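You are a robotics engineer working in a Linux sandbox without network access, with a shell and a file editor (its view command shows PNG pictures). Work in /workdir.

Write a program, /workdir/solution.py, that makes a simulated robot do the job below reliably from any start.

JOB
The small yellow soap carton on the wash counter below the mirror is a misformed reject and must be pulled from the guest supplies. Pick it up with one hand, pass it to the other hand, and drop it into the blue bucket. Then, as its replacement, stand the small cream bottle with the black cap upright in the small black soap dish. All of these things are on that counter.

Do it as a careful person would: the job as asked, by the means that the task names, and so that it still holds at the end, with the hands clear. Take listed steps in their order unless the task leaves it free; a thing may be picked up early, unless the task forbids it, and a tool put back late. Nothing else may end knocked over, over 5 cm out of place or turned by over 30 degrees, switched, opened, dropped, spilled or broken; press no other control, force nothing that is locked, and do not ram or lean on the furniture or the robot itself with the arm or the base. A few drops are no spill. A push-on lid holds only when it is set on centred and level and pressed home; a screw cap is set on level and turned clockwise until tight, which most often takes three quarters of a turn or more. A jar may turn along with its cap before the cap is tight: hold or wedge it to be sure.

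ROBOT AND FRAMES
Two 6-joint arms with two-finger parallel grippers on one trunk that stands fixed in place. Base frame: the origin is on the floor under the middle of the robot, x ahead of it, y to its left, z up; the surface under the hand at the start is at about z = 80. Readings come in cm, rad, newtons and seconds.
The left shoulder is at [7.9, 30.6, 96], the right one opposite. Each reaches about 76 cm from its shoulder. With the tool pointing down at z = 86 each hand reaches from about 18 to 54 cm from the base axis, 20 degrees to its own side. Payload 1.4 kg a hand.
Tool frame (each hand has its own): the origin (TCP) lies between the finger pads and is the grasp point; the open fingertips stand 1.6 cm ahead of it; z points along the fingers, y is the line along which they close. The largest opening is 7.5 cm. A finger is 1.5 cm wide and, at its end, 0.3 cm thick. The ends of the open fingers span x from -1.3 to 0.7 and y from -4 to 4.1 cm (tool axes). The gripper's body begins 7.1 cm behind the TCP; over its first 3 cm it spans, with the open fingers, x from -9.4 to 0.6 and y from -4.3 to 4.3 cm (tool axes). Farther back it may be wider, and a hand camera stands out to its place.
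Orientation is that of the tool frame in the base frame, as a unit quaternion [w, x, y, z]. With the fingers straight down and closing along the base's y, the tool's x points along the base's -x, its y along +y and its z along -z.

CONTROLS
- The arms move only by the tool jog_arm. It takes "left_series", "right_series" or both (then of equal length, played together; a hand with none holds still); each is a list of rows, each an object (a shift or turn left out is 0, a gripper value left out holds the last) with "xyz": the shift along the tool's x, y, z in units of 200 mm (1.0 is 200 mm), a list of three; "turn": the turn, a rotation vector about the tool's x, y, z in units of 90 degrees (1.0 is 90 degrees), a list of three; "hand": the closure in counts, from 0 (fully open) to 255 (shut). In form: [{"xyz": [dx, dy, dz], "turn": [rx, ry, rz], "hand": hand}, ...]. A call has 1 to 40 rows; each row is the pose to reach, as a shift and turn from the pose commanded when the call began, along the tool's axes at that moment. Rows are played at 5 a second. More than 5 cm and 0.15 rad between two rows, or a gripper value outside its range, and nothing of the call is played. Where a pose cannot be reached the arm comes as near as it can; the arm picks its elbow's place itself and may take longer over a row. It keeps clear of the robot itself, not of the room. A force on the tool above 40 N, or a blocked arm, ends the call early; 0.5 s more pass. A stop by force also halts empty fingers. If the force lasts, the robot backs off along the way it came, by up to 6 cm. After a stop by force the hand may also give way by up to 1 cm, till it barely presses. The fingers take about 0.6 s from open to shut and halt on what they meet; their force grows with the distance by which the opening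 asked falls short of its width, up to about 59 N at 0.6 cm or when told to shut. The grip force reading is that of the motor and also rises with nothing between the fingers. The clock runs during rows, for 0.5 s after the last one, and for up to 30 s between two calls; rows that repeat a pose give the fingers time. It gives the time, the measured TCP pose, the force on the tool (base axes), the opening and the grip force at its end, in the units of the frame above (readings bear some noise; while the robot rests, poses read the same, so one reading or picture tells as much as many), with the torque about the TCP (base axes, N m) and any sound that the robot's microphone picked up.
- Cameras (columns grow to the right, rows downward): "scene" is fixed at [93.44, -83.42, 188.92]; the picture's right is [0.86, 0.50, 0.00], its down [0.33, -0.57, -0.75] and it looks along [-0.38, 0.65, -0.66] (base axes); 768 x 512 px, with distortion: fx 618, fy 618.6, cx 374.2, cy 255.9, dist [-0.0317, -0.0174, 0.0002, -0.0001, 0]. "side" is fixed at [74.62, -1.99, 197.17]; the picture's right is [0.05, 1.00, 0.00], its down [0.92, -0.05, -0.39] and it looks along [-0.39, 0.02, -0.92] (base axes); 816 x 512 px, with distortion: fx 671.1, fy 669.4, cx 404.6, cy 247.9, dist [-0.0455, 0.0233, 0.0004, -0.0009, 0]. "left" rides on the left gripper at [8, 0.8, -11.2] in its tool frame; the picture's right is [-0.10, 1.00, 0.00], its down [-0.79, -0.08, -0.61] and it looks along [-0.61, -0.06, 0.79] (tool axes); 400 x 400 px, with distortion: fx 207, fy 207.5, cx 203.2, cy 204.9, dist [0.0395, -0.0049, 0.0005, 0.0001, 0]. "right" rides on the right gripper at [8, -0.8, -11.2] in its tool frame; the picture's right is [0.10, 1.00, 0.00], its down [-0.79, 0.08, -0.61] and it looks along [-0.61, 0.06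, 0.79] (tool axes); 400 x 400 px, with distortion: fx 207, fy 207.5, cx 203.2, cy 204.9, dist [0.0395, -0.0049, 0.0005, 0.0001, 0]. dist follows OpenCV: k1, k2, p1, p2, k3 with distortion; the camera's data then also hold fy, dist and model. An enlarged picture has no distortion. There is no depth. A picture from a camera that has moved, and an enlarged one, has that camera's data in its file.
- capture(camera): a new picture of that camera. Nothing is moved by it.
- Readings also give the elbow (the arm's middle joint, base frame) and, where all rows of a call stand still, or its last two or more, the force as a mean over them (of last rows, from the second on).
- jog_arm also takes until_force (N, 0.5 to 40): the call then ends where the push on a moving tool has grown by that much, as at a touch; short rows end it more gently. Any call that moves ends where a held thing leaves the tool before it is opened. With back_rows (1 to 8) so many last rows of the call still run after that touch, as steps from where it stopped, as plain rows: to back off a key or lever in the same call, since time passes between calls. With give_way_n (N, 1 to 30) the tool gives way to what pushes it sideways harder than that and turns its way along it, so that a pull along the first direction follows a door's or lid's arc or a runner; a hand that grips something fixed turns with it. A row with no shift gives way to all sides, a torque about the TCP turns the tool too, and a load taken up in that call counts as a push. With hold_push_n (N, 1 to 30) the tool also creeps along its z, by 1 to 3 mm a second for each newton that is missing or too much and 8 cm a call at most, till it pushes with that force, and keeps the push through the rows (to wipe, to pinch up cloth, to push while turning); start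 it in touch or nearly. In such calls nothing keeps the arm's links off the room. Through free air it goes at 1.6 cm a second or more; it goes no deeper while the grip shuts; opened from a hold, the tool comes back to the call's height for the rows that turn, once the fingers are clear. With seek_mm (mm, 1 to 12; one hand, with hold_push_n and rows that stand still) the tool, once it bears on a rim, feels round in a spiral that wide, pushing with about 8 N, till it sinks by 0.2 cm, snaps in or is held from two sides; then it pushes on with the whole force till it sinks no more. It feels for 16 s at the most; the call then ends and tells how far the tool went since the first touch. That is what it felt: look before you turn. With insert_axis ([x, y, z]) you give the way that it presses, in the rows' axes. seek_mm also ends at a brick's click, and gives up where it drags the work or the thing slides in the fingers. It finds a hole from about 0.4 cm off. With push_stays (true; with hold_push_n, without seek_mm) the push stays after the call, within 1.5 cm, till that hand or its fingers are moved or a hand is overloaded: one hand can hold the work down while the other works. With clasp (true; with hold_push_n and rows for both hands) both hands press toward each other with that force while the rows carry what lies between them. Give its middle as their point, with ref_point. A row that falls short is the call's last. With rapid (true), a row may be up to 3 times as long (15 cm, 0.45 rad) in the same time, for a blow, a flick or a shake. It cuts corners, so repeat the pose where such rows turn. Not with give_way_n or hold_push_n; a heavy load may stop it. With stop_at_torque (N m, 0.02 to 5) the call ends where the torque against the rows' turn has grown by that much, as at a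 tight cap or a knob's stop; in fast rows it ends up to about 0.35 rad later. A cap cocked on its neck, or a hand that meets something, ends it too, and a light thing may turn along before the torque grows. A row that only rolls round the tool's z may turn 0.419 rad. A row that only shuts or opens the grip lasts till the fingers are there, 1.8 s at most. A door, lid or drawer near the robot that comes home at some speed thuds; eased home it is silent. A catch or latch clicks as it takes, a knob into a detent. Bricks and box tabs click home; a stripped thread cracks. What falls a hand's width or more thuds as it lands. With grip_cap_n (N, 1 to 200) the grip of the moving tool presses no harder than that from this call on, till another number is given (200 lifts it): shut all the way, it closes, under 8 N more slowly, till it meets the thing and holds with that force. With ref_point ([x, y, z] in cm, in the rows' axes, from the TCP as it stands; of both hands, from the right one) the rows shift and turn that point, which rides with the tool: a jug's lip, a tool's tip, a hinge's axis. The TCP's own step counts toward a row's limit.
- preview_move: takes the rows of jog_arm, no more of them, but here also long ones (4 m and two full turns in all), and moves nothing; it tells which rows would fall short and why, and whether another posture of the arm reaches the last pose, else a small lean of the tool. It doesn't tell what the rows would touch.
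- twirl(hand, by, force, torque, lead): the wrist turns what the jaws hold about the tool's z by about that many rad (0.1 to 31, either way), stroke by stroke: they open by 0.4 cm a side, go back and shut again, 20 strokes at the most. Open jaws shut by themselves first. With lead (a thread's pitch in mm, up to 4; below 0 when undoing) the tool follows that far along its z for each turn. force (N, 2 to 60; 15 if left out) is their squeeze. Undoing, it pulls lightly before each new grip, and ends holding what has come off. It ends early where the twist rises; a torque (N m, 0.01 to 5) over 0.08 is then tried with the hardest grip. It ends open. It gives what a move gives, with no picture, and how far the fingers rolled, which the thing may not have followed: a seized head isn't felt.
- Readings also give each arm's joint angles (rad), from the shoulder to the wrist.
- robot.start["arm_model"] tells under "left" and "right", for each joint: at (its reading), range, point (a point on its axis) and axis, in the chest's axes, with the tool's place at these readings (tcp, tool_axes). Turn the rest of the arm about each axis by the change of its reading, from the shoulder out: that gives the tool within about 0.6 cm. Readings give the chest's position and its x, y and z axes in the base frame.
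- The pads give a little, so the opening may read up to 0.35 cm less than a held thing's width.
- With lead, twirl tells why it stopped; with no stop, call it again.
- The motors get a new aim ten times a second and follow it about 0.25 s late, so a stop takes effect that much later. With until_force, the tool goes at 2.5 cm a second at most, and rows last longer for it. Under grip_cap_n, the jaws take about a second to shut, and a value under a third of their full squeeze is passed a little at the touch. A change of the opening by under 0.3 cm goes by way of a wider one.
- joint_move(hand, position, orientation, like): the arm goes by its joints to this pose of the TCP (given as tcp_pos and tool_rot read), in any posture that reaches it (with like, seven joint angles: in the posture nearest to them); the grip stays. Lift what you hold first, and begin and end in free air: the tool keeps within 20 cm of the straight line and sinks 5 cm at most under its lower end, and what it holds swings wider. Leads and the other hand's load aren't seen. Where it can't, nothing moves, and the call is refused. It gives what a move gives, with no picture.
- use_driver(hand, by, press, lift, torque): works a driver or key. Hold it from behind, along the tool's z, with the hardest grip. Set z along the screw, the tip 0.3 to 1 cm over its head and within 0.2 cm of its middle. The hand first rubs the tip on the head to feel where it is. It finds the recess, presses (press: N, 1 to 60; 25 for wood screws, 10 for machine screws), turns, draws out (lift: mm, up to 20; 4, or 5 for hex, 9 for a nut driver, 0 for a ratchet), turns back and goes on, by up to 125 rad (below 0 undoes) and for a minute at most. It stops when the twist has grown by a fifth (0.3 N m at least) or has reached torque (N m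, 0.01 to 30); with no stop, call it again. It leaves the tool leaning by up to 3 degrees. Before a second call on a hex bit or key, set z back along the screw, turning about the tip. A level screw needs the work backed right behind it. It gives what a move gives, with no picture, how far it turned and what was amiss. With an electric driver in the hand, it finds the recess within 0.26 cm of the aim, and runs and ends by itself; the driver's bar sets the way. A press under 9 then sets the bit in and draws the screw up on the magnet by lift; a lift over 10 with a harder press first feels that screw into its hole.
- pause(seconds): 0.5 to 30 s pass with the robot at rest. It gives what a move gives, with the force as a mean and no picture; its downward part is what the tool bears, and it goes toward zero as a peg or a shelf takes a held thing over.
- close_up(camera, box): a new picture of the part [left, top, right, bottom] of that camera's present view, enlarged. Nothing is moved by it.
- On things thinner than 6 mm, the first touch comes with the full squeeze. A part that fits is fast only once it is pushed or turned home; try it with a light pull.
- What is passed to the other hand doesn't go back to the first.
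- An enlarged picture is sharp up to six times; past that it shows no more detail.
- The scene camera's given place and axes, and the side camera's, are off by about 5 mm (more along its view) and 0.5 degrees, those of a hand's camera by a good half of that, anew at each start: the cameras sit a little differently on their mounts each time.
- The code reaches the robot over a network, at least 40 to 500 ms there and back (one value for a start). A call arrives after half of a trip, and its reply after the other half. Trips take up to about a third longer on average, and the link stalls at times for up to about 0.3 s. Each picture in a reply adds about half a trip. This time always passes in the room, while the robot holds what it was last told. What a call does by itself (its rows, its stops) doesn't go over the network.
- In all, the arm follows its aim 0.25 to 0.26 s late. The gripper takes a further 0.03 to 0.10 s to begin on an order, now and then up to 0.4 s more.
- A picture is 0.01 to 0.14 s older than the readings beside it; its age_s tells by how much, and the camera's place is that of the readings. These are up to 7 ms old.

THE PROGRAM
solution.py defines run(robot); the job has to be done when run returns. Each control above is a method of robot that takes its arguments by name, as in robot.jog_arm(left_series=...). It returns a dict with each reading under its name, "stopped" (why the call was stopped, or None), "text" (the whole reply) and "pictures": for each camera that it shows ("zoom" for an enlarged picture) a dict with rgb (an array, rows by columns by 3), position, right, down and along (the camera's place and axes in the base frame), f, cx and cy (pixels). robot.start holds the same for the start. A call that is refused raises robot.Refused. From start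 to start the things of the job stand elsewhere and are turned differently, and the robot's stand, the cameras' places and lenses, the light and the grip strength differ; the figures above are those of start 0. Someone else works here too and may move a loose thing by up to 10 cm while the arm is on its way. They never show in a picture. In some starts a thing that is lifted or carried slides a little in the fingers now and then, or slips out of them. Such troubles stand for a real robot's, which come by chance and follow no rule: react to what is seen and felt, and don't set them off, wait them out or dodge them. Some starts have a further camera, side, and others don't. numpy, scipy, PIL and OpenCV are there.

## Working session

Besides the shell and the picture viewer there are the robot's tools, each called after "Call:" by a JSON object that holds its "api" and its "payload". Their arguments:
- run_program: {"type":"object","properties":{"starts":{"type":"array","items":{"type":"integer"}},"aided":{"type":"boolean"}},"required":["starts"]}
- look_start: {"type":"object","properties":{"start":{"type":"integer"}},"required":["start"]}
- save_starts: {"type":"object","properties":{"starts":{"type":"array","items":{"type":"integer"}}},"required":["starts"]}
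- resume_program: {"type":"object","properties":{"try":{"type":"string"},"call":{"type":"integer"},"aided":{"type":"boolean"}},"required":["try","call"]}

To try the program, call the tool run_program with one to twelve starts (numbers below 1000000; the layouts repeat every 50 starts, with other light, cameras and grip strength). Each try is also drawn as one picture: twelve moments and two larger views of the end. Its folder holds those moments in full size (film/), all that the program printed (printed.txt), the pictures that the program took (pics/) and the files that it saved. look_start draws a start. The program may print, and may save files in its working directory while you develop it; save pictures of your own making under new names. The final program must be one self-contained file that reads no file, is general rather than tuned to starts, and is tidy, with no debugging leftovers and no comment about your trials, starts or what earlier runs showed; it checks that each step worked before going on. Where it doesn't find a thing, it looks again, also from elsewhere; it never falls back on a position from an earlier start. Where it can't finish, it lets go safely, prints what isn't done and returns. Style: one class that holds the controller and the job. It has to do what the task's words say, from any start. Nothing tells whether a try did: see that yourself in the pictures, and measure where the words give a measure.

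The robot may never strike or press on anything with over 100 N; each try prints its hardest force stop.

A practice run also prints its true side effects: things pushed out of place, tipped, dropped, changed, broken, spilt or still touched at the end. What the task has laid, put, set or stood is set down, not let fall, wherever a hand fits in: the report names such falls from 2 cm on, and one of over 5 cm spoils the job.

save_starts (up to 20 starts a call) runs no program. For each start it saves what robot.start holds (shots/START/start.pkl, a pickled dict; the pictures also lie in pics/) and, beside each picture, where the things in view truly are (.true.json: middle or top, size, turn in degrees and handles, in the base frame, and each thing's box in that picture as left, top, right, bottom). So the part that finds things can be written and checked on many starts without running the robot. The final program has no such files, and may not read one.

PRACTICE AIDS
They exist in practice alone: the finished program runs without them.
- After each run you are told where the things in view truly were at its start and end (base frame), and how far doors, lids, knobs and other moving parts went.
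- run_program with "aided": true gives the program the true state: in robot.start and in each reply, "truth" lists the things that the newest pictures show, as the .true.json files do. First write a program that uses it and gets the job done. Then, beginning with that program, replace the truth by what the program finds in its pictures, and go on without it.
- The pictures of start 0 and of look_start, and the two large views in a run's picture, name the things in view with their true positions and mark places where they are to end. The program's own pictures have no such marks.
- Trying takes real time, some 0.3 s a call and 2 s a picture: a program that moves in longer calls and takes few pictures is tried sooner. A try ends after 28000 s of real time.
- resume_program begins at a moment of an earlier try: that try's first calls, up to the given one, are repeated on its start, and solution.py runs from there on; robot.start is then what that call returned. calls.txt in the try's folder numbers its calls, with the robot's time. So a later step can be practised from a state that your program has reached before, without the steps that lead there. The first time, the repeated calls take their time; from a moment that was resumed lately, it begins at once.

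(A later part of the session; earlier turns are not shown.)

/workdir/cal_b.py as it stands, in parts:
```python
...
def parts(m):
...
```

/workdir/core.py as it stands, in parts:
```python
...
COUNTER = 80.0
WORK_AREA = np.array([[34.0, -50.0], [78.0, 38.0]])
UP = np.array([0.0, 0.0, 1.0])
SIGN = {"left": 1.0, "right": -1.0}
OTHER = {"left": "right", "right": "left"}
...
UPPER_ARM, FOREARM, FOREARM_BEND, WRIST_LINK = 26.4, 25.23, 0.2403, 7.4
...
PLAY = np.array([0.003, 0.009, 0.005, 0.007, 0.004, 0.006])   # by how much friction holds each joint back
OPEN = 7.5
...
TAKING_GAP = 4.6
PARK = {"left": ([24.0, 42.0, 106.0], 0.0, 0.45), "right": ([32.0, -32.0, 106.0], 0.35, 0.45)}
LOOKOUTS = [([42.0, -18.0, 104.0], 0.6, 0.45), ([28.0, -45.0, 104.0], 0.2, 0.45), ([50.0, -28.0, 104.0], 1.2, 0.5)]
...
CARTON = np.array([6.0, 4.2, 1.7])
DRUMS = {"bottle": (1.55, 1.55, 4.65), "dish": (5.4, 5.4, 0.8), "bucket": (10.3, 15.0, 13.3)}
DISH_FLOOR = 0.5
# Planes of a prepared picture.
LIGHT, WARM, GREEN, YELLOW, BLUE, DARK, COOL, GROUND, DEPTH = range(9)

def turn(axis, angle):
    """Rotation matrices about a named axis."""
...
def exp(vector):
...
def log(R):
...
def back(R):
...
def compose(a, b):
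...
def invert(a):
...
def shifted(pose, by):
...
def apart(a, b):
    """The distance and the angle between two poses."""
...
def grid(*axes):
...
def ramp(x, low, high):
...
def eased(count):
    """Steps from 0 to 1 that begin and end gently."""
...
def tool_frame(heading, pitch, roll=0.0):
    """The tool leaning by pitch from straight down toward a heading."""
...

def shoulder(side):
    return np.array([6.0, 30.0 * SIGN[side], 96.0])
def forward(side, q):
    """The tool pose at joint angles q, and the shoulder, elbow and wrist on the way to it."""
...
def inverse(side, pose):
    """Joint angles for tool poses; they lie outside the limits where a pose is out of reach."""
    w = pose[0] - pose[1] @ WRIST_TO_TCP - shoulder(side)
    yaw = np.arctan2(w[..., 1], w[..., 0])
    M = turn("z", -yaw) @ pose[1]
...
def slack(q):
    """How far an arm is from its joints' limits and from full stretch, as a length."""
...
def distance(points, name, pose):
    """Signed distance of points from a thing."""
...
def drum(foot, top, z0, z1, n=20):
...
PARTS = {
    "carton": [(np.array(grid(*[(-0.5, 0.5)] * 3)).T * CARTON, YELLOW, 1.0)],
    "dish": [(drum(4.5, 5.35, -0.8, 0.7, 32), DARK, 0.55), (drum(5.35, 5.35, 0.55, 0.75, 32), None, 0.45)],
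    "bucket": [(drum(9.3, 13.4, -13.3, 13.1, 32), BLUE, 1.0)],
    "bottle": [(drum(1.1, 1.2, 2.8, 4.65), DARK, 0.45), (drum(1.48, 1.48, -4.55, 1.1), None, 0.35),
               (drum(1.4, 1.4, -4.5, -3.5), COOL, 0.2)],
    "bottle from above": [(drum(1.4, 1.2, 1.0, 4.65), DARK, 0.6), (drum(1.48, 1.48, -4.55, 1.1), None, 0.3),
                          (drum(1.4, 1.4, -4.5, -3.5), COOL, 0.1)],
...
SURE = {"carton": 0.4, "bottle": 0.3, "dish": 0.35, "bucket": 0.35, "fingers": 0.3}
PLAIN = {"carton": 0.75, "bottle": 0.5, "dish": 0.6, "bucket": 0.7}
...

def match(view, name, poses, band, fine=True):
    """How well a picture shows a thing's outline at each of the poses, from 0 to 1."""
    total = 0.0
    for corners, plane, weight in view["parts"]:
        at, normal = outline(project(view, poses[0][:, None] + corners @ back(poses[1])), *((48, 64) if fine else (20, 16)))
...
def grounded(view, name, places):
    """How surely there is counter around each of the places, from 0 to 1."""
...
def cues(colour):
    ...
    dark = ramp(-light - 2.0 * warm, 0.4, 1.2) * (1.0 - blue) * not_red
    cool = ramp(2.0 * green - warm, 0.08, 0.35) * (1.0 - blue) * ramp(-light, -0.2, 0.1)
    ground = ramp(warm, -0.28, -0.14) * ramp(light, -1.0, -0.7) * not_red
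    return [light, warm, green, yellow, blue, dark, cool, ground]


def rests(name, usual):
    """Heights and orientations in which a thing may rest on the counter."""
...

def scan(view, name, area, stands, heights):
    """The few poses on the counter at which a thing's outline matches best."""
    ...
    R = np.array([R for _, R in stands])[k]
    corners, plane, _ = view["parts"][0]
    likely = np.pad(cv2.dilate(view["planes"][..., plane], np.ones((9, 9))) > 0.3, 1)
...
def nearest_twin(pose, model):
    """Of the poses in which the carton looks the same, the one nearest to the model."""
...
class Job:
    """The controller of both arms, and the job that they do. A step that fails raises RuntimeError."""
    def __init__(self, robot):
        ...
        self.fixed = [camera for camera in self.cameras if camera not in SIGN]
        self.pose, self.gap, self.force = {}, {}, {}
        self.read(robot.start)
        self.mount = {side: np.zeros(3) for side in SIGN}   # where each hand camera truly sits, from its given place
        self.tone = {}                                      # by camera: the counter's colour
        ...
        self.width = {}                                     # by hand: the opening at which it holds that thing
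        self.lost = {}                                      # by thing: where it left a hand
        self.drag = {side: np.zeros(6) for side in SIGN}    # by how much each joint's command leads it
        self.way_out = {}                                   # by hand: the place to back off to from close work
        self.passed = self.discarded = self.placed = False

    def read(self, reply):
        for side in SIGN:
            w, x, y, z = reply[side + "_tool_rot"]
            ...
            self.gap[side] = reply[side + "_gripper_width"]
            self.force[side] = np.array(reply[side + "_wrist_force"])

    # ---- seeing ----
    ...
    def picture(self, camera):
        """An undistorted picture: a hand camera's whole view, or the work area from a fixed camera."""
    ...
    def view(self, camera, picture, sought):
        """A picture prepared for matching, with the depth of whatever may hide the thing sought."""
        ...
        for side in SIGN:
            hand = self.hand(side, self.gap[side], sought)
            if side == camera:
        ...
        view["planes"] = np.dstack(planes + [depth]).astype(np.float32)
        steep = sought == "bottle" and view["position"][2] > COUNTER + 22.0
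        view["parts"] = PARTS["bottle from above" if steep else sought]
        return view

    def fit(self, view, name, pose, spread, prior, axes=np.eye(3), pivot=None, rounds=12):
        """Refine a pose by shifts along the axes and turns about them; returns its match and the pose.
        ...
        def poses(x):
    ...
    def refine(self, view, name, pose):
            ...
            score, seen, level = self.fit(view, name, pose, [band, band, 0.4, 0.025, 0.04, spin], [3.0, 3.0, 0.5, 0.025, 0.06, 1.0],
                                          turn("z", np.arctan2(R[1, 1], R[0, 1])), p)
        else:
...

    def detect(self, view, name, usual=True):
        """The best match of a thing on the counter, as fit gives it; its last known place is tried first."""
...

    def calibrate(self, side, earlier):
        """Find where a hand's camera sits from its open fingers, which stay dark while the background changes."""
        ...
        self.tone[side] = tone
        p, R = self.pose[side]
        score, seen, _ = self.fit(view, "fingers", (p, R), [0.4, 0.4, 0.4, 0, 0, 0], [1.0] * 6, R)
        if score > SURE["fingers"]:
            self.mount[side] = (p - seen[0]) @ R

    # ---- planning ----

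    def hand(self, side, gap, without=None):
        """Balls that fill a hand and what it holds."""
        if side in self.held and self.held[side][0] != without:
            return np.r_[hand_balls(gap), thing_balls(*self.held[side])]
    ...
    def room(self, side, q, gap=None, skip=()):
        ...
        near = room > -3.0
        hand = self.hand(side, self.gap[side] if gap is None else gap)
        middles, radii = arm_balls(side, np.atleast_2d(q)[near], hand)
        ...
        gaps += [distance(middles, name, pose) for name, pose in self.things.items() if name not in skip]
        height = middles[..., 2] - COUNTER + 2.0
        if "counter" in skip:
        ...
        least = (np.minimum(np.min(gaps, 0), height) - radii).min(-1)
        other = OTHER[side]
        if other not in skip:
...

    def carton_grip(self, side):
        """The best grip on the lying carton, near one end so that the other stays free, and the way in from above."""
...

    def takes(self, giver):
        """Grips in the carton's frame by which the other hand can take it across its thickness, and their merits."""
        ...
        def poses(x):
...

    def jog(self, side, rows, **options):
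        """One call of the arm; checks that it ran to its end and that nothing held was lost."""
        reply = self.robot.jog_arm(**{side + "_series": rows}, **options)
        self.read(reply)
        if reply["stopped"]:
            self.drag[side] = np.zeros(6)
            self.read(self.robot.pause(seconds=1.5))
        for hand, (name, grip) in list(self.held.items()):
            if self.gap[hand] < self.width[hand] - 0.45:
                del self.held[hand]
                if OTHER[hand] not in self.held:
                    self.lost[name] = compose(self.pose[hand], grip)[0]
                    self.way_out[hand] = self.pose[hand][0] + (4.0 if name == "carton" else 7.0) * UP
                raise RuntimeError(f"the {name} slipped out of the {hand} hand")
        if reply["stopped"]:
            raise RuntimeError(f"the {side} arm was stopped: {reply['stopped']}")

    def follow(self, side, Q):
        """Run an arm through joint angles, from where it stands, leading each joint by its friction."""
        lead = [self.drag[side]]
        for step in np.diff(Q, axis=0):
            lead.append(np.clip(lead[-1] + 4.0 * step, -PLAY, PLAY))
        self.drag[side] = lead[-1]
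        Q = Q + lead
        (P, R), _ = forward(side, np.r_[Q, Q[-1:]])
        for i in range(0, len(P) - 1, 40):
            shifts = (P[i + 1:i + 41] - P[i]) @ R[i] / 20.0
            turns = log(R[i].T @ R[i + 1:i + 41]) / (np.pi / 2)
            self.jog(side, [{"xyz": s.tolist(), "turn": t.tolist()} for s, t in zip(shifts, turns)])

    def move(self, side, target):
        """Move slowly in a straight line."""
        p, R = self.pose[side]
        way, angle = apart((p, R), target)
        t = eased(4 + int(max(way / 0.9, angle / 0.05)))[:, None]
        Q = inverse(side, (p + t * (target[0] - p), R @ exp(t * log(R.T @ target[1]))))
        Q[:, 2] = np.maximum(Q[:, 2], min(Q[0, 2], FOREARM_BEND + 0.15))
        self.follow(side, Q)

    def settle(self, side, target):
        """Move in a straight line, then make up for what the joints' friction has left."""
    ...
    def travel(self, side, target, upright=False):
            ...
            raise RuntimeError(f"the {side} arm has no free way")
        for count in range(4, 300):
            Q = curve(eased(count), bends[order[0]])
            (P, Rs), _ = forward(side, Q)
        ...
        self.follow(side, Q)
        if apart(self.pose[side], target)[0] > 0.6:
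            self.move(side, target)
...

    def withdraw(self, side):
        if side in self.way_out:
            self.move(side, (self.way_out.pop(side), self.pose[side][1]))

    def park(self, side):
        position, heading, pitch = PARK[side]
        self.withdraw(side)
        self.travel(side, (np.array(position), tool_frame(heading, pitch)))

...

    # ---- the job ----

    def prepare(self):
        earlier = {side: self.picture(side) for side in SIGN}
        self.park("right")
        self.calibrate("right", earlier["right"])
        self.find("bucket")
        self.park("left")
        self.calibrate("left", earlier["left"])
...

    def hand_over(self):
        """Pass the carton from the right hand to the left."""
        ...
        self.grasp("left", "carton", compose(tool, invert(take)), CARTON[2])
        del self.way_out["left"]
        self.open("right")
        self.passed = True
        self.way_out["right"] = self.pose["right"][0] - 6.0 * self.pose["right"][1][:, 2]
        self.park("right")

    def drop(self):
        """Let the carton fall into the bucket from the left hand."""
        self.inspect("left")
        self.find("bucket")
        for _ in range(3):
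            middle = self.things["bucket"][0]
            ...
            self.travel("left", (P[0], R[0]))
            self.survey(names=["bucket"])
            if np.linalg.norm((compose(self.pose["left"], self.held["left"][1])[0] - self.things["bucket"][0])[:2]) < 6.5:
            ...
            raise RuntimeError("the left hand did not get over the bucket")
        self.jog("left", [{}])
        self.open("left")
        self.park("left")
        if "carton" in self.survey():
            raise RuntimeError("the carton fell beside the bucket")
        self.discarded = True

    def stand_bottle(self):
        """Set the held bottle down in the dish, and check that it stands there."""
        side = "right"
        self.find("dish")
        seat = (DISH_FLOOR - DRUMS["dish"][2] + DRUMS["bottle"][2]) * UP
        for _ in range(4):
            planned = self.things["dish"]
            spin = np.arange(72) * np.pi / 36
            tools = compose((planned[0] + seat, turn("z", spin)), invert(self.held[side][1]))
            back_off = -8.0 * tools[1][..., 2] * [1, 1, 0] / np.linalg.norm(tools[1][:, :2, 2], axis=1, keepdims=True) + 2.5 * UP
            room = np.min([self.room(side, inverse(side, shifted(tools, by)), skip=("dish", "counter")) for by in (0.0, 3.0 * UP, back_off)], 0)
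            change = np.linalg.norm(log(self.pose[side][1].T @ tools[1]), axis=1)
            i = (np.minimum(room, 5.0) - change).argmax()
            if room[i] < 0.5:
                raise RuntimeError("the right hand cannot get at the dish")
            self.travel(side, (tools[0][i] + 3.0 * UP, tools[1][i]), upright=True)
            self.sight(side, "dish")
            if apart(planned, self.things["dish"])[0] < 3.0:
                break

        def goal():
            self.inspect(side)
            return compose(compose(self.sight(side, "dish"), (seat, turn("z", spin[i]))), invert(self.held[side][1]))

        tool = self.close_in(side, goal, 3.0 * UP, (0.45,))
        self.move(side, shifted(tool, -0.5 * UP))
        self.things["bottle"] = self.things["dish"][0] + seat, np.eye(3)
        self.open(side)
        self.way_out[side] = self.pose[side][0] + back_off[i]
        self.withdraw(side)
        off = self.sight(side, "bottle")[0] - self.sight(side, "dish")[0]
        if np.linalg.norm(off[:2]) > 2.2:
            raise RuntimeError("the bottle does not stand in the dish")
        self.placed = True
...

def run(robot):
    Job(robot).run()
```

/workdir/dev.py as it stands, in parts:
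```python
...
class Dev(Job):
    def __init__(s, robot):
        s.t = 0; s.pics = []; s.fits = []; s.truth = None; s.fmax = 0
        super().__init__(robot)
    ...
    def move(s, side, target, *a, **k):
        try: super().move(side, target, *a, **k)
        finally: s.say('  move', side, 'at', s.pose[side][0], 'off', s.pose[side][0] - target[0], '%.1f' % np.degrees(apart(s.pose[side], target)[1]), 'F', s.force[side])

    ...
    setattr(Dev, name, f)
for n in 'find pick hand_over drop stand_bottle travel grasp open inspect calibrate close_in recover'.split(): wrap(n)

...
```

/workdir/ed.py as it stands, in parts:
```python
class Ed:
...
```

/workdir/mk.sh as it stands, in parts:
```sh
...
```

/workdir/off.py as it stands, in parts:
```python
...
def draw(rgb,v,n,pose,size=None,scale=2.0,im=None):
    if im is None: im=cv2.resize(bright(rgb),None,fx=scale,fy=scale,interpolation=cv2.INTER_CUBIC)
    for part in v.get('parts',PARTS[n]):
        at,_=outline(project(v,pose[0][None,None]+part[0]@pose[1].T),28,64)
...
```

```bash
cd /workdir; cat lay.py; python - <<'E'
from ed import Ed
e=Ed()
e.rep('LIGHT, WARM, GREEN, YELLOW, BLUE, DARK, COOL, GROUND, DEPTH = range(9)','LIGHT, WARM, GREEN, YELLOW, BLUE, DARK, BLACK, COOL, GROUND, DEPTH = range(10)')
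e.rep('''    "bottle": [(drum(1.1, 1.2, 2.8, 4.65), DARK, 0.45), (drum(1.48, 1.48, -4.55, 1.1), None, 0.35),
               (drum(1.4, 1.4, -4.5, -3.5), COOL, 0.2)],
''','''    "bottle": [(drum(1.17, 1.17, 3.2, 4.62), BLACK, 0.48), (drum(1.55, 1.55, -3.52, 1.03), None, 0.27),
               (drum(1.5, 1.55, -4.55, 1.03), None, 0.17), (drum(1.35, 1.35, -4.4, -3.55), COOL, 0.08)],
''')
e.rep('''    cool = ramp(''','''    black = ramp(-light, 0.45, 1.35) * (1.0 - blue)
    cool = ramp(''')
e.rep('blue, dark, cool, ground]','blue, dark, black, cool, ground]')
e.rep('''def match(view''','''def parts(view, name, R):
    """The parts by which a thing that is turned so is known in a picture."""
    steep = name == "bottle" and R[2, 2] > 0.7 and view["position"][2] > COUNTER + 22.0
    return PARTS["bottle from above" if steep else name]


def match(view''')
e.rep('in view["parts"]:','in parts(view, name, poses[1][0]):')
e.rep('view["parts"][0]','parts(view, name, R[0])[0]')
e.rep('''        steep = sought == "bottle" and view["position"][2] > COUNTER + 22.0
        view["parts"] = PARTS["bottle from above" if steep else sought]
''','')
e.save()
o=Ed('off.py');o.rep("v.get('parts',PARTS[n])","parts(v,n,pose[1])");o.save()
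E
cat > mc_c.py <<'E'
from off import *
def scene(s):
    st=start(s);j=Job(Fake(st));T=pickle.load(open(f'shots/{s}/start.pkl','rb'))
    import json,glob
    tr=json.load(open(glob.glob(f'shots/{s}/pics/*scene.true.json')[0]));tr=tr if isinstance(tr,list) else tr['things']
    for n in NAMES: j.things[n]=true_pose(tr,n)
    for n in ('bucket','dish','bottle'): j.things[n]=j.things[n][0],np.eye(3)
    for side in SIGN: j.pose[side]=np.array(PARK[side][0]),tool_frame(*PARK[side][1:])
    edge=[t for t in tr if t['name']=='towel ring'];j.edge=edge[0]['centre'][0]+4 if edge else 40
    return j
def moved(j,name,rng,lo=5,hi=10):
    rad=dict(carton=3.6,bottle=1.6,dish=5.4,bucket=11.5)
    while 1:
        a=rng.uniform(0,6.283);p=j.things[name][0]+rng.uniform(lo,hi)*np.array([np.cos(a),np.sin(a),0])
        if j.edge+rad[name]+1<p[0]<j.edge+27-rad[name]+1.5 and all(np.linalg.norm((p-q[0])[:2])>rad[name]+rad[n]+1.5 for n,q in j.things.items() if n!=name):
            return p,turn('z',rng.normal()*.1*(name=='carton'))@j.things[name][1]
if __name__=='__main__':
    rng=np.random.default_rng(0);name=sys.argv[1];res=[]
    for s in range(20):
        j=scene(s)
        if name=='bottle': del j.things['carton']
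        home=j.things[name]
        for k in range(25):
            j.things[name]=home;j.things[name]=moved(j,name,rng)
            t,w,m=getattr(j,name+'_grip')('right');i=m.argmax();tool=t[0][i],t[1][i]
            r=float(j.grip_room('right',name,tool,w[i]))
            keep=dict(j.things);j.things={n:p for n,p in keep.items() if n!='bottle' or name=='bottle'}
            t2,w2,m2=getattr(j,name+'_grip')('right');i=m2.argmax();r2=float(j.grip_room('right',name,(t2[0][i],t2[1][i]),w2[i]));j.things=keep
            res.append((r,r2))
            if r2<.5: print(s,j.things[name][0][:2],'yaw %.0f'%np.degrees(np.arctan2(*j.things[name][1][[1,0],0])),'room %.1f'%r2,'bucket',np.linalg.norm((j.things[name][0]-j.things['bucket'][0])[:2]).round(0),end=' | ')
    res=np.array(res);print();print('share <0.5',(res<.5).mean(0),'<1.5',(res<1.5).mean(0))
E
python mc_c.py carton | cut -c1-1500; python mc_c.py bottle | cut -c1-1000
```

```text
import json,glob,pickle,numpy as np
def layout(s):
    T={}
    for f in glob.glob(f'shots/{s}/pics/*.true.json'):
        for t in json.load(open(f))['things']:
            if 'centre' in t: T[t['name']]=t
    g=lambda n:np.array(T[n]['centre'][:2]+[np.radians(T[n]['yaw'])])
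    return dict(carton=g('soap box'),bucket=g('bucket'),bottle=g('shower gel bottle'),dish=g('soap dish'))
def start(s): return pickle.load(open(f'shots/{s}/start.pkl','rb'))
0 [52.59  1.16] yaw -71 room -2.9 bucket 17.0 | 0 [54.82 -0.68] yaw -70 room -0.9 bucket 19.0 | 1 [59.07  0.04] yaw -56 room -1.1 bucket 19.0 | 1 [59.77  1.98] yaw -63 room -3.0 bucket 17.0 | 1 [57.97  1.55] yaw -60 room -3.0 bucket 17.0 | 1 [50.45 -1.06] yaw -60 room 0.3 bucket 19.0 | 2 [53.79  4.69] yaw -156 room -0.3 bucket 17.0 | 6 [48.94  5.51] yaw 37 room 0.0 bucket 17.0 | 16 [55.71  8.7 ] yaw 3 room -2.4 bucket 18.0 | 17 [64.72  7.08] yaw 61 room -0.8 bucket 19.0 | 18 [50.76  4.42] yaw 116 room -0.1 bucket 17.0 | 
share <0.5 [0.08 0.02] <1.5 [0.13 0.08]
3 [66.47  6.58] yaw 0 room -1.6 bucket 15.0 | 6 [61.54 11.15] yaw 0 room -1.9 bucket 15.0 | 6 [59.24  9.25] yaw 0 room 0.2 bucket 15.0 | 10 [70.89  1.42] yaw 0 room -3.4 bucket 16.0 | 10 [65.64 -0.94] yaw 0 room -0.0 bucket 15.0 | 10 [70.55 -2.43] yaw 0 room 0.5 bucket 19.0 | 11 [62.06 -0.3 ] yaw 0 room -0.8 bucket 15.0 | 11 [62.37 -2.61] yaw 0 room 0.3 bucket 17.0 | 11 [63.3  -0.26] yaw 0 room -1.0 bucket 16.0 | 11 [66.85  0.22] yaw 0 room -1.1 bucket 17.0 | 11 [66.43  1.57] yaw 0 room -1.5 bucket 16.0 | 11 [59.25 -1.23] yaw 0 room 0.1 bucket 15.0 | 15 [66.6   0.24] yaw 0 room -1.5 bucket 15.0 | 15 [63.07 -1.47] yaw 0 room -0.1 bucket 15.0 | 15 [66.81 -0.31] yaw 0 room -1.2 bucket 16.0 | 19 [66.33 12.62] yaw 0 room -1.4 bucket 17.0 | 
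share <0.5 [0.03 0.03] <1.5 [0.06 0.06]
```

```bash
cd /workdir; grep -c thud runs/009_start*/trace.txt | tr '\n' ' '; cp core.py core_v1.py; python - <<'E'
from ed import Ed
e=Ed()
e.rep('''UP = np.array([0.0, 0.0, 1.0])
''','''CLEAR_AREA = np.array([[49.0, -42.0], [58.0, -2.0]])   # between the counter's edge and the basin
UP = np.array([0.0, 0.0, 1.0])
''')
e.rep('''def shoulder(side):''','''def bearing(v):
    return np.arctan2(v[..., 1], v[..., 0])


def standing(name, pose):
    return (name == "bottle") & (pose[1][..., 2, 2] > 0.7)


def way_off(tool, behind):
    """The way from a grip into free air: backward from a standing bottle, else upward."""
    ahead = turn("z", bearing(tool[1][..., 2]))[..., 0]
    return np.where(np.asarray(behind)[..., None], 2.5 * UP - 8.0 * ahead, 6.5 * UP)


def shoulder(side):''')
e.rep("yaw = np.arctan2(w[..., 1], w[..., 0])","yaw = bearing(w)")
e.rep('turn("z", np.arctan2(R[1, 1], R[0, 1])), p)','turn("z", bearing(R[:, 1])), p)')
e.rep('''        self.lost = {}                                      # by thing: where it left a hand
''','''        self.lost = {}                                      # by thing not seen since: where it was last
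''')
e.rep('''        self.passed = self.discarded = self.placed = False
''','''        self.heard = ""
        self.ready = self.passed = self.discarded = self.placed = False
''')
e.rep('''        self.pose, self.gap, self.force = {}, {}, {}
        self.read(robot.start)
''','''        self.pose, self.gap = {}, {}
''')
e.rep('''self.placed = False

''','''self.placed = False
        self.read(robot.start)

''')
e.rep('''            self.force[side] = np.array(reply[side + "_wrist_force"])
''','''        self.heard += str(reply.get("heard", ""))
''')
e.rep('self.hand(side, self.gap[side], sought)','self.hand(side, self.gap[side], [sought])')
e.span('    def detect(self','    def calibrate(','''    def detect(self, view, name):
        """The best match of a thing on the counter, as fit gives it; its last known place is tried first."""
        best, area = (0.0, None, None), WORK_AREA
        if name in self.things and name not in self.lost:
            best = self.refine(view, name, self.things[name])
            area = self.things[name][0][:2] + np.array([[-13.0], [13.0]])
        heights = (-0.8, 0.0, 0.8) if view["camera"] in SIGN else (0.0,)
        for stands, handicap in zip(rests(name), (0.03, 0.06)):
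            if best[0] < PLAIN[name]:
                for pose in scan(view, name, area, stands, heights):
                    found = self.refine(view, name, pose)
                    if found[0] * grounded(view, name, found[1][0][None])[0] > best[0] + handicap:
                        best = found
        return best

    def survey(self, names=("bucket", "dish", "bottle", "carton"), hands=()):
        """Bring the places of the things on the counter up to date; returns the names of those seen."""
        pictures = {camera: self.picture(camera) for camera in [*self.fixed, *hands]}
        away = [name for name, _ in self.held.values()] + ["carton"] * self.discarded
        seen = set()
        for name in [name for name in names if name not in away]:
            found = [self.detect(self.view(camera, picture, name), name) for camera, picture in pictures.items()]
            score, _, pose = max(found, key=lambda result: result[0])
            if score < SURE[name]:
                continue
            seen.add(name)
            agreeing = [p[0] for s, _, p in found if s > SURE[name] and np.linalg.norm(p[0] - pose[0]) < 3.0]
            pose = np.r_[np.mean(agreeing, 0)[:2], pose[0][2]], pose[1]
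            if name in self.lost or name not in self.things or np.linalg.norm(pose[0] - self.things[name][0]) > 3.0:
                self.things[name] = pose
                self.lost.pop(name, None)
        return seen

    def find(self, name):
        """Whether a thing is on the counter, looking also from elsewhere if need be."""
        if name not in self.lost and name in self.survey():
            return True
        self.lost.setdefault(name, np.zeros(3))
        if "left" not in self.held and self.ready:
            self.park("left")
        for position, heading, pitch in [PARK["right"]] + LOOKOUTS:
            pose = np.array(position), tool_frame(heading, pitch)
            if self.room("right", inverse("right", pose)) > 3.0:
                self.travel("right", pose)
                if self.survey([name], ["right"]):
                    return True
        return False

    def require(self, name):
        if not self.find(name):
            raise LookupError(f"the {name} is nowhere to be seen")

    def sight(self, side, name):
        """A thing on the counter as a hand's camera sees it; moving to that pose cancels the arm's own errors."""
        old = self.things[name]
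        score, seen, level = self.detect(self.view(side, self.picture(side), name), name)
        if score < SURE[name] * (1.4 if name == "carton" else 1.0):
            self.lost[name] = old[0]
            raise RuntimeError(f"the {side} hand does not see the {name} where it was")
        if name == "carton":
            seen, level = nearest_twin(seen, old), nearest_twin(level, old)
        self.things[name] = level
        return seen

    def inspect(self, side):
        """Measure how a thing lies in the hand: as it was gripped, unless it has clearly slid or swung."""
        name, grip = self.held[side]
        view = self.view(side, self.picture(side), name)
        tool, best = self.pose[side], SURE[name] - 0.08
        for slide, swing in ((0.25, 0.04), (1.2, 0.04), (1.0, 0.25)):
            spread = np.array([slide, 0.15, slide, 0.03, swing, 0.03])
            score, seen, _ = self.fit(view, name, compose(tool, grip), spread, 1.25 * spread, tool[1])
            if score > best + 0.08:
                best, self.held[side] = score, (name, compose(invert(tool), seen))
            if best > PLAIN[name] + 0.1:
                break

''')
e.span('def rests(name','def scan(','''def rests(name):
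    """Heights and orientations in which a thing may rest on the counter: the usual ones, then those after a fall."""
    if name == "carton":
        sides = [(2, np.eye(3))], [(1, turn("x", np.pi / 2)), (0, turn("y", np.pi / 2))]
        return [[(COUNTER + CARTON[k] / 2, turn("z", a) @ R) for k, R in some for a in np.arange(8) * np.pi / 8] for some in sides]
    upright = [(COUNTER + DRUMS[name][2], np.eye(3))]
    lying = [(COUNTER + DRUMS[name][0], turn("z", a) @ turn("y", np.pi / 2)) for a in np.arange(20) * np.pi / 10]
    return [upright, lying] if name == "bottle" else [upright]


''')
e.rep('''    def hand(self, side, gap, without=None):
        """Balls that fill a hand and what it holds."""
        if side in self.held and self.held[side][0] != without:''','''    def hand(self, side, gap, skip=()):
        """Balls that fill a hand and what it holds."""
        if side in self.held and self.held[side][0] not in skip:''')
e.rep("self.gap[side] if gap is None else gap)","self.gap[side] if gap is None else gap, skip)")
e.span('        height = middles[..., 2] - COUNTER + 2.0','        other = OTHER[side]','''        height = middles[..., 2] - radii - COUNTER + 1.8 * (radii < 0.6) * ("counter" in skip)
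        least = np.minimum(np.min(gaps, 0) - radii, np.minimum(2.0 * height + 1.0, height + 2.0)).min(-1)
''')
e.span('    def carton_grip(','    def takes(','''    def carton_grips(self):
        """Grips on the carton, near one end so that the other stays free, and how well each is liked."""
        p, R = self.things["carton"]
        up = np.abs(R[2]).argmax()
        ahead, sign, skew, pitch = grid([k for k in range(3) if k != up], (-1.0, 1.0), (-0.2, 0.0, 0.2), np.radians(np.arange(10, 56, 5)))
        u = R.T[ahead] * sign[:, None]
        wide = CARTON[3 - up - ahead] > 5.0
        behind = np.maximum(0.5 * CARTON[ahead] - 2.0, 0.0) + 0.25 * np.cos(pitch) + 0.9 * np.sin(pitch)
        height = np.maximum(1.6 * np.cos(pitch) + 0.6 * np.sin(pitch) + 0.2, CARTON[up] - 0.8) - CARTON[up] / 2
        tools = p - behind[:, None] * u + height[:, None] * UP, tool_frame(bearing(u) + skew / (1 + wide), pitch)
        return tools, -0.8 * wide - 1.5 * np.abs(pitch - 0.6) - 7.0 * np.abs(skew)

    def bottle_grips(self):
        """Grips on the bottle's body, and how well each is liked; one that lies is best gripped so that it can be stood up."""
        p, R = self.things["bottle"]
        if standing("bottle", (p, R)):
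            heading, pitch = grid(np.radians(np.arange(-60, 111, 5)), np.radians(np.arange(25, 66, 2.5)))
            return (p - 0.5 * UP - 0.2 * turn("z", heading)[..., 0], tool_frame(heading, pitch)), -2.0 * np.abs(pitch - 0.75)
        pitch, roll = grid(np.radians(np.arange(-48, 49, 4)), (0.0, np.pi))
        height = np.maximum(1.6 * np.cos(pitch) + 0.6 * np.abs(np.sin(pitch)) - 1.3, 0.0)
        tools = p + 0.3 * R[:, 2] + height[:, None] * UP, tool_frame(bearing(-R[:, 2]), pitch, roll)
        return tools, 2.5 * np.exp(-np.square((pitch - np.where(roll, 0.56, 0.77)) / 0.12))

    def grip_room(self, side, name, tool, way):
        return np.min([self.room(side, inverse(side, shifted(tool, k * way)), OPEN, (name, "counter")) for k in (0.0, 0.5, 1.0)], 0)

    def best_grip(self, side, name):
        """The tool pose by which to take a thing from the counter, the way off it, and the room that it has."""
        tools, liking = self.carton_grips() if name == "carton" else self.bottle_grips()
        ways = way_off(tools, standing(name, self.things[name])) * np.ones((len(liking), 1))
        room = self.grip_room(side, name, tools, ways)
        i = (np.minimum(room, 3.7) + 3.0 * np.minimum(room, 1.0) + 0.1 * np.minimum(room, 6.0) + liking).argmax()
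        return (tools[0][i], tools[1][i]), ways[i], room[i]

    def free_spot(self, side):
        """A pose in which to leave a held thing on the counter; a bottle stands, or else lies ready to be stood up."""
        name, grip = self.held[side]
        here = compose(self.pose[side], grip)[0]
        faces = np.r_[turn("x", np.arange(4) * np.pi / 2), turn("y", [np.pi / 2, -np.pi / 2])]
        half = CARTON / 2 if name == "carton" else np.array(DRUMS[name])

        def poses(x):
            R = turn("z", x[:, 2]) @ faces[x[:, 3].astype(int)]
            return np.c_[x[:, :2], COUNTER + np.abs(R[:, 2]) @ half], R

        def merit(x):
            P, R = rest = poses(x)
            tool, stands = compose(rest, invert(grip)), standing(name, rest)
            room = np.minimum(self.grip_room(side, name, tool, way_off(tool, stands)), slack(inverse(side, shifted(tool, 3.0 * UP))))
            if name == "bottle":
                again = slack(inverse(side, (P + 6.5 * UP, tool_frame(bearing(-R[..., 2]), 0.77))))
                liking = np.where(stands, 5.0, 0.3 * np.minimum(again, 4.0) + 9.0 * R[:, 2, 2])
            else:
                liking = COUNTER - P[:, 2]
            space = np.min([distance(P, other, pose) for other, pose in self.things.items()], 0)
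            value = np.minimum(room, 3.5) + 6.0 * np.minimum(room, 0.8) + 0.3 * np.minimum(space, 15.0) + 2.0 * np.minimum(space, 5.0)
            return value + liking - 0.05 * np.linalg.norm(P - here, axis=1)

        x, _ = self.search(merit, [*CLEAR_AREA[0], -np.pi, 0.0], [*CLEAR_AREA[1], np.pi, 5.99], 8000)
        P, R = poses(x[None])
        return P[0], R[0]

''')
e.span('    def jog(self','    def settle(','''    def jog(self, side, rows, **options):
        """One call of the arm; checks that it ran to its end and that nothing held was lost."""
        try:
            reply = self.robot.jog_arm(**{side + "_series": rows}, **options)
        except self.robot.Refused as refusal:
            raise RuntimeError(f"the {side} arm refused to move: {refusal}") from refusal
        self.read(reply)
        if reply["stopped"]:
            self.drag[side] = np.zeros(6)
            self.read(self.robot.pause(seconds=1.5))
        for hand, (name, grip) in list(self.held.items()):
            if self.gap[hand] < self.width[hand] - 0.45:
                del self.held[hand]
                self.way_out[hand] = self.pose[hand][0] + way_off(self.pose[hand], name == "bottle")
                if OTHER[hand] not in self.held:
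                    self.lost[name] = compose(self.pose[hand], grip)[0]
                    self.things[name] = np.r_[self.lost[name][:2], rests(name)[0][0][0]], np.eye(3)
                raise RuntimeError(f"the {name} slipped out of the {hand} hand")
        if reply["stopped"]:
            raise RuntimeError(f"the {side} arm was stopped: {reply['stopped']}")

    def follow(self, side, path, pace):
        """Run an arm along a path of joint angles, at most so many cm a row, leading each joint by its friction."""
        for count in range(6, 300):
            Q = path(eased(count))
            (P, R), _ = forward(side, Q)
            steps = np.linalg.norm(np.diff(P, axis=0), axis=1), 27.0 * np.linalg.norm(log(back(R[:-1]) @ R[1:]), axis=1)
            if np.max(steps) < pace:
                break
        else:
            raise RuntimeError(f"the {side} arm has no smooth way")
        lead = [self.drag[side]]
        for step in np.diff(Q, axis=0):
            lead.append(np.clip(lead[-1] + 4.0 * step, -PLAY, PLAY))
        self.drag[side] = lead[-1]
        Q = Q + lead
        (P, R), _ = forward(side, np.r_[Q, Q[-1:]])
        for i in range(0, len(P) - 1, 40):
            shifts = (P[i + 1:i + 41] - P[i]) @ R[i] / 20.0
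            turns = log(R[i].T @ R[i + 1:i + 41]) / (np.pi / 2)
            self.jog(side, [{"xyz": s.tolist(), "turn": t.tolist()} for s, t in zip(shifts, turns)])

    def move(self, side, target):
        """Move slowly in a straight line."""
        p, R = self.pose[side]

        def path(t):
            Q = inverse(side, (p + t[:, None] * (target[0] - p), R @ exp(t[:, None] * log(R.T @ target[1]))))
            Q[:, 2] = np.maximum(Q[:, 2], min(Q[0, 2], FOREARM_BEND + 0.15))
            return Q

        self.follow(side, path, 0.9)

''')
e.span('        for count in range(4, 300):\n            Q = curve','        if apart(self.pose[side], target)[0] > 0.6','''        self.follow(side, lambda t: curve(t, bends[order[0]]), 1.4 if upright else 2.1 if side in self.held else 3.0)
''')
e.rep('''        p, R = self.pose[side]
        start, end = inverse(side, (p, R)), inverse(side, target)
''','''        p, R = self.pose[side]
        if max(apart((p, R), target) * np.array([1.0, 20.0])) < 1.5:
            return
        start, end = inverse(side, (p, R)), inverse(side, target)
''')
e.span('    def withdraw(','    def park(','''    def withdraw(self, side):
        """Back off from close work, drawing in toward the shoulder where the arm would else be overstretched."""
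        if side in self.way_out:
            p, R = self.way_out.pop(side), self.pose[side][1]
            P = p + np.arange(8.0)[:, None] * turn("z", bearing(shoulder(side) - p))[:, 0]
            self.move(side, (P[np.minimum(slack(inverse(side, (P, R[None].repeat(8, 0)))), 0.5).argmax()], R))

''')
e.span('    # ---- the job ----','    def hand_over(','''    def release(self, side, tool, rest):
        """Lower a hand to a pose at which what it holds rests on something, let go and back off."""
        name = self.held[side][0]
        self.move(side, shifted(tool, -0.5 * UP))
        self.things[name] = rest
        self.way_out[side] = self.pose[side][0] + way_off(tool, standing(name, rest))
        self.open(side)
        self.withdraw(side)

    # ---- the job ----

    def prepare(self):
        earlier = {side: self.picture(side) for side in SIGN}
        self.park("right")
        self.calibrate("right", earlier["right"])
        self.require("bucket")
        self.park("left")
        self.calibrate("left", earlier["left"])
        self.ready = True

    def pick(self, side, name):
        """Pick a thing up from the counter; if the bottle stands in the way of the carton, pick that up instead."""
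        self.park(OTHER[side])
        self.open(side)
        for _ in range(4):
            planned = self.things[name]
            tool, way, room = self.best_grip(side, name)
            if room < 1.0 and name == "carton" and "bottle" in self.things and apart(planned, self.things["bottle"])[0] < 15.0:
                return self.pick("right", "bottle")
            if room < 0.0:
                self.lost[name] = planned[0]
                raise RuntimeError(f"the {side} hand cannot get at the {name}")
            self.travel(side, shifted(tool, way))
            self.survey([other for other in self.things if other != name])
            self.sight(side, name)
            grip = compose(invert(planned), tool)
            shift, angle = apart(planned, self.things[name])
            if shift < 2.5 and angle < 0.2 and self.grip_room(side, name, compose(self.things[name], grip), way) > min(1.5, room - 0.5):
                break
        if name == "bottle" and self.discarded and self.in_dish():
            return None
        tool = self.close_in(side, lambda: compose(self.sight(side, name), grip), way, (0.45, 0.0))
        rest, seen = self.things[name], compose(tool, invert(grip))
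        self.grasp(side, name, seen, CARTON[np.abs(grip[1][:, 1]).argmax()] if name == "carton" else 2 * DRUMS[name][0])
        self.way_out[side] = self.pose[side][0] + (4.0 if standing(name, rest) else 6.0) * UP
        self.withdraw(side)
        self.inspect(side)
        if standing(name, rest) and invert(self.held[side][1])[0][2] > 0.7:
            now = compose(self.pose[side], self.held[side][1])
            self.release(side, shifted(self.pose[side], (seen[0] - now[0]) * UP), rest)
            raise RuntimeError("the bottle slid down in the fingers")
        return None

    def set_down(self, side):
        """Leave a held thing on a free spot of the counter."""
        name, grip = self.held[side]
        rest = self.free_spot(side)
        upright = standing(name, rest) and standing(name, compose(self.pose[side], grip))
        self.travel(side, shifted(compose(rest, invert(grip)), 3.0 * UP), upright)
        self.inspect(side)
        self.release(side, compose(rest, invert(self.held[side][1])), rest)

''')
e.rep('''        del self.way_out["left"]
        self.open("right")
        self.passed = True
        self.way_out["right"] = self.pose["right"][0] - 6.0 * self.pose["right"][1][:, 2]
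        self.park("right")
''','''        del self.way_out["left"]
        self.way_out["right"] = self.pose["right"][0] - 6.0 * self.pose["right"][1][:, 2]
        self.passed = True
        self.open("right")
''')
e.rep('''        self.inspect("left")
        self.find("bucket")
''','''        self.park("right")
        self.inspect("left")
        self.require("bucket")
''')
e.rep('self.survey(names=["bucket"])','self.survey(["bucket"])')
e.span('''        self.jog("left", [{}])''','def run(robot):','''        self.jog("left", [{}])
        self.lost["carton"], self.heard = compose(self.pose["left"], self.held["left"][1])[0], ""
        self.open("left")
        self.park("left")
        if "thud" not in self.heard or "carton" in self.survey():
            raise RuntimeError("the carton may have missed the bucket")
        self.discarded = True

    def stand_bottle(self):
        """Set the held bottle down in the dish, and check that it stands there."""
        side = "right"
        if "dish" in self.lost or "dish" not in self.things:
            self.require("dish")
        seat = (DISH_FLOOR - DRUMS["dish"][2] + DRUMS["bottle"][2]) * UP
        for _ in range(4):
            planned = self.things["dish"]
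            spin = np.arange(72) * np.pi / 36
            tools = compose((planned[0] + seat, turn("z", spin)), invert(self.held[side][1]))
            joints = [inverse(side, shifted(tools, by)) for by in (0.0, 3.0 * UP, way_off(tools, True))]
            room = np.min([self.room(side, q, OPEN, ("dish", "bottle", "counter")) for q in joints], 0)
            i = (np.minimum(room, 5.0) - np.linalg.norm(log(self.pose[side][1].T @ tools[1]), axis=1)).argmax()
            if room[i] < 0.3:
                self.set_down(side)
                raise RuntimeError("the right hand cannot get at the dish with this grip")
            self.travel(side, (tools[0][i] + 3.0 * UP, tools[1][i]), upright=True)
            self.sight(side, "dish")
            if apart(planned, self.things["dish"])[0] < 3.0:
                break

        def goal():
            self.inspect(side)
            return compose(compose(self.sight(side, "dish"), (seat, turn("z", spin[i]))), invert(self.held[side][1]))

        tool = self.close_in(side, goal, 3.0 * UP, (0.45,))
        self.release(side, tool, (self.things["dish"][0] + seat, np.eye(3)))
        if not self.in_dish():
            raise RuntimeError("the bottle does not stand in the dish")

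    def in_dish(self):
        """Whether the right hand's camera shows the bottle standing in the dish; that ends the job."""
        if "dish" in self.things and apart(self.things["dish"], self.things["bottle"])[0] < 7.0:
            bottle, dish = self.sight("right", "bottle"), self.sight("right", "dish")
            self.placed = standing("bottle", bottle) and np.linalg.norm((bottle[0] - dish[0])[:2]) < 2.2
        return self.placed

    def step(self):
        """Do the next part of the job."""
        if not self.ready:
            self.prepare()
        elif "left" in self.held:
            self.drop()
        elif "right" in self.held:
            name, grip = self.held["right"]
            if name == "carton":
                self.hand_over()
            elif self.discarded and max(grip[1][[0, 2], 2]) < -0.3:
                self.stand_bottle()
            else:
                self.set_down("right")
        elif self.discarded:
            self.require("bottle")
            self.pick("right", "bottle")
        elif self.find("carton"):
            self.pick("left" if self.passed else "right", "carton")
        elif self.passed and np.linalg.norm((self.lost["carton"] - self.things["bucket"][0])[:2]) < DRUMS["bucket"][1]:
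            self.things.pop("carton", None)
            self.discarded = True
        else:
            raise LookupError("the carton is nowhere to be seen")

    def recover(self):
        """Free the hands from close work."""
        for side in list(self.way_out):
            if side not in self.held:
                self.open(side, TAKING_GAP if self.held and side == "left" else OPEN)
            self.withdraw(side)

    def finish(self):
        """Leave nothing in the hands, take them clear, and tell what is not done."""
        for side in ("right", "left"):
            try:
                self.recover()
                if side in self.held:
                    self.set_down(side)
                self.park(side)
            except RuntimeError as trouble:
                print("While clearing up:", trouble)
        for done, what in ((self.passed, "pass the carton to the other hand"), (self.discarded, "drop the carton into the bucket"),
                           (self.placed, "stand the bottle in the soap dish")):
            if not done:
                print("Not done:", what)

    def run(self):
        setbacks = 0
        for _ in range(30):
            try:
                self.recover()
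                self.step()
            except RuntimeError as trouble:
                print("Setback:", trouble)
                setbacks += 1
            except LookupError as trouble:
                print("Giving up:", trouble)
                break
            if self.placed or setbacks > 11:
                break
        self.finish()


''')
e.save()
d=Ed('dev.py')
d.rep("'F', s.force[side])","'F', np.array(s.last[side + '_wrist_force']))")
d.rep("s.t = 0;","s.last = robot.start; s.t = 0;")
d.rep("'find pick hand_over","'find pick set_down release hand_over")
d.save()
E
./mk.sh dev; cat t_plan.py
```

```text
runs/009_start1/trace.txt:0 runs/009_start2/trace.txt:1 runs/009_start4/trace.txt:1 runs/009_start5/trace.txt:1 runs/009_start6/trace.txt:1 runs/009_start7/trace.txt:1 runs/009_start8/trace.txt:1 runs/009_start9/trace.txt:1 from off import *
for s in range(20):
    L=layout(s);j=Job(Fake(start(s)));t=time.time()
    for n in L: j.things[n]=(np.r_[L[n][:2],rests(n,True)[0][0]],turn('z',L[n][2]*(n=='carton')))
    for side in SIGN: j.pose[side]=(np.array(PARK[side][0]),tool_frame(*PARK[side][1:]))
    hp=lambda R:np.degrees([np.arctan2(R[1,2],R[0,2]),np.arccos(-R[2,2])]).round()
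    T,W,m=j.carton_grip('right');i=m.argmax();tool=T[0][i],T[1][i];g=compose(invert(tool),j.things['carton'])
    line=f'{s:2d} carton {hp(tool[1])} w{abs(g[1][1])@CARTON:.1f} room {j.grip_room("right","carton",tool,W[i])[()]:.1f}'
    T,W,m=j.carton_grip('left');line+=f' (left {m.max():.1f})'
    j.held['right']='carton',g;j.gap['right']=abs(g[1][1])@CARTON;del j.things['carton'];j.gap['left']=TAKING_GAP
    give,take=j.meeting('right');tk=compose(compose(give,g),take)
    q=inverse('left',tk);j.pose['right']=give
    line+=f' | meet {give[0].round()} R {j.room("right",inverse("right",give),skip=SIGN):.1f} L {j.room("left",q,skip=SIGN):.1f} elbow {q[2]:.2f} take {take[0][:2]} z{take[1][:2,2]} u{g[1][2,:2].round(1)}'
    j.held={};j.pose['right']=(np.array(PARK['right'][0]),tool_frame(*PARK['right'][1:]))
    T,W,m=j.bottle_grip('right');i=m.argmax();tool=T[0][i],T[1][i]
    line+=f' | bottle {hp(tool[1])} room {j.grip_room("right","bottle",tool,W[i])[()]:.1f} elbow {inverse("right",tool)[2]:.2f} {time.time()-t:.1f}s'
    print(line)
```

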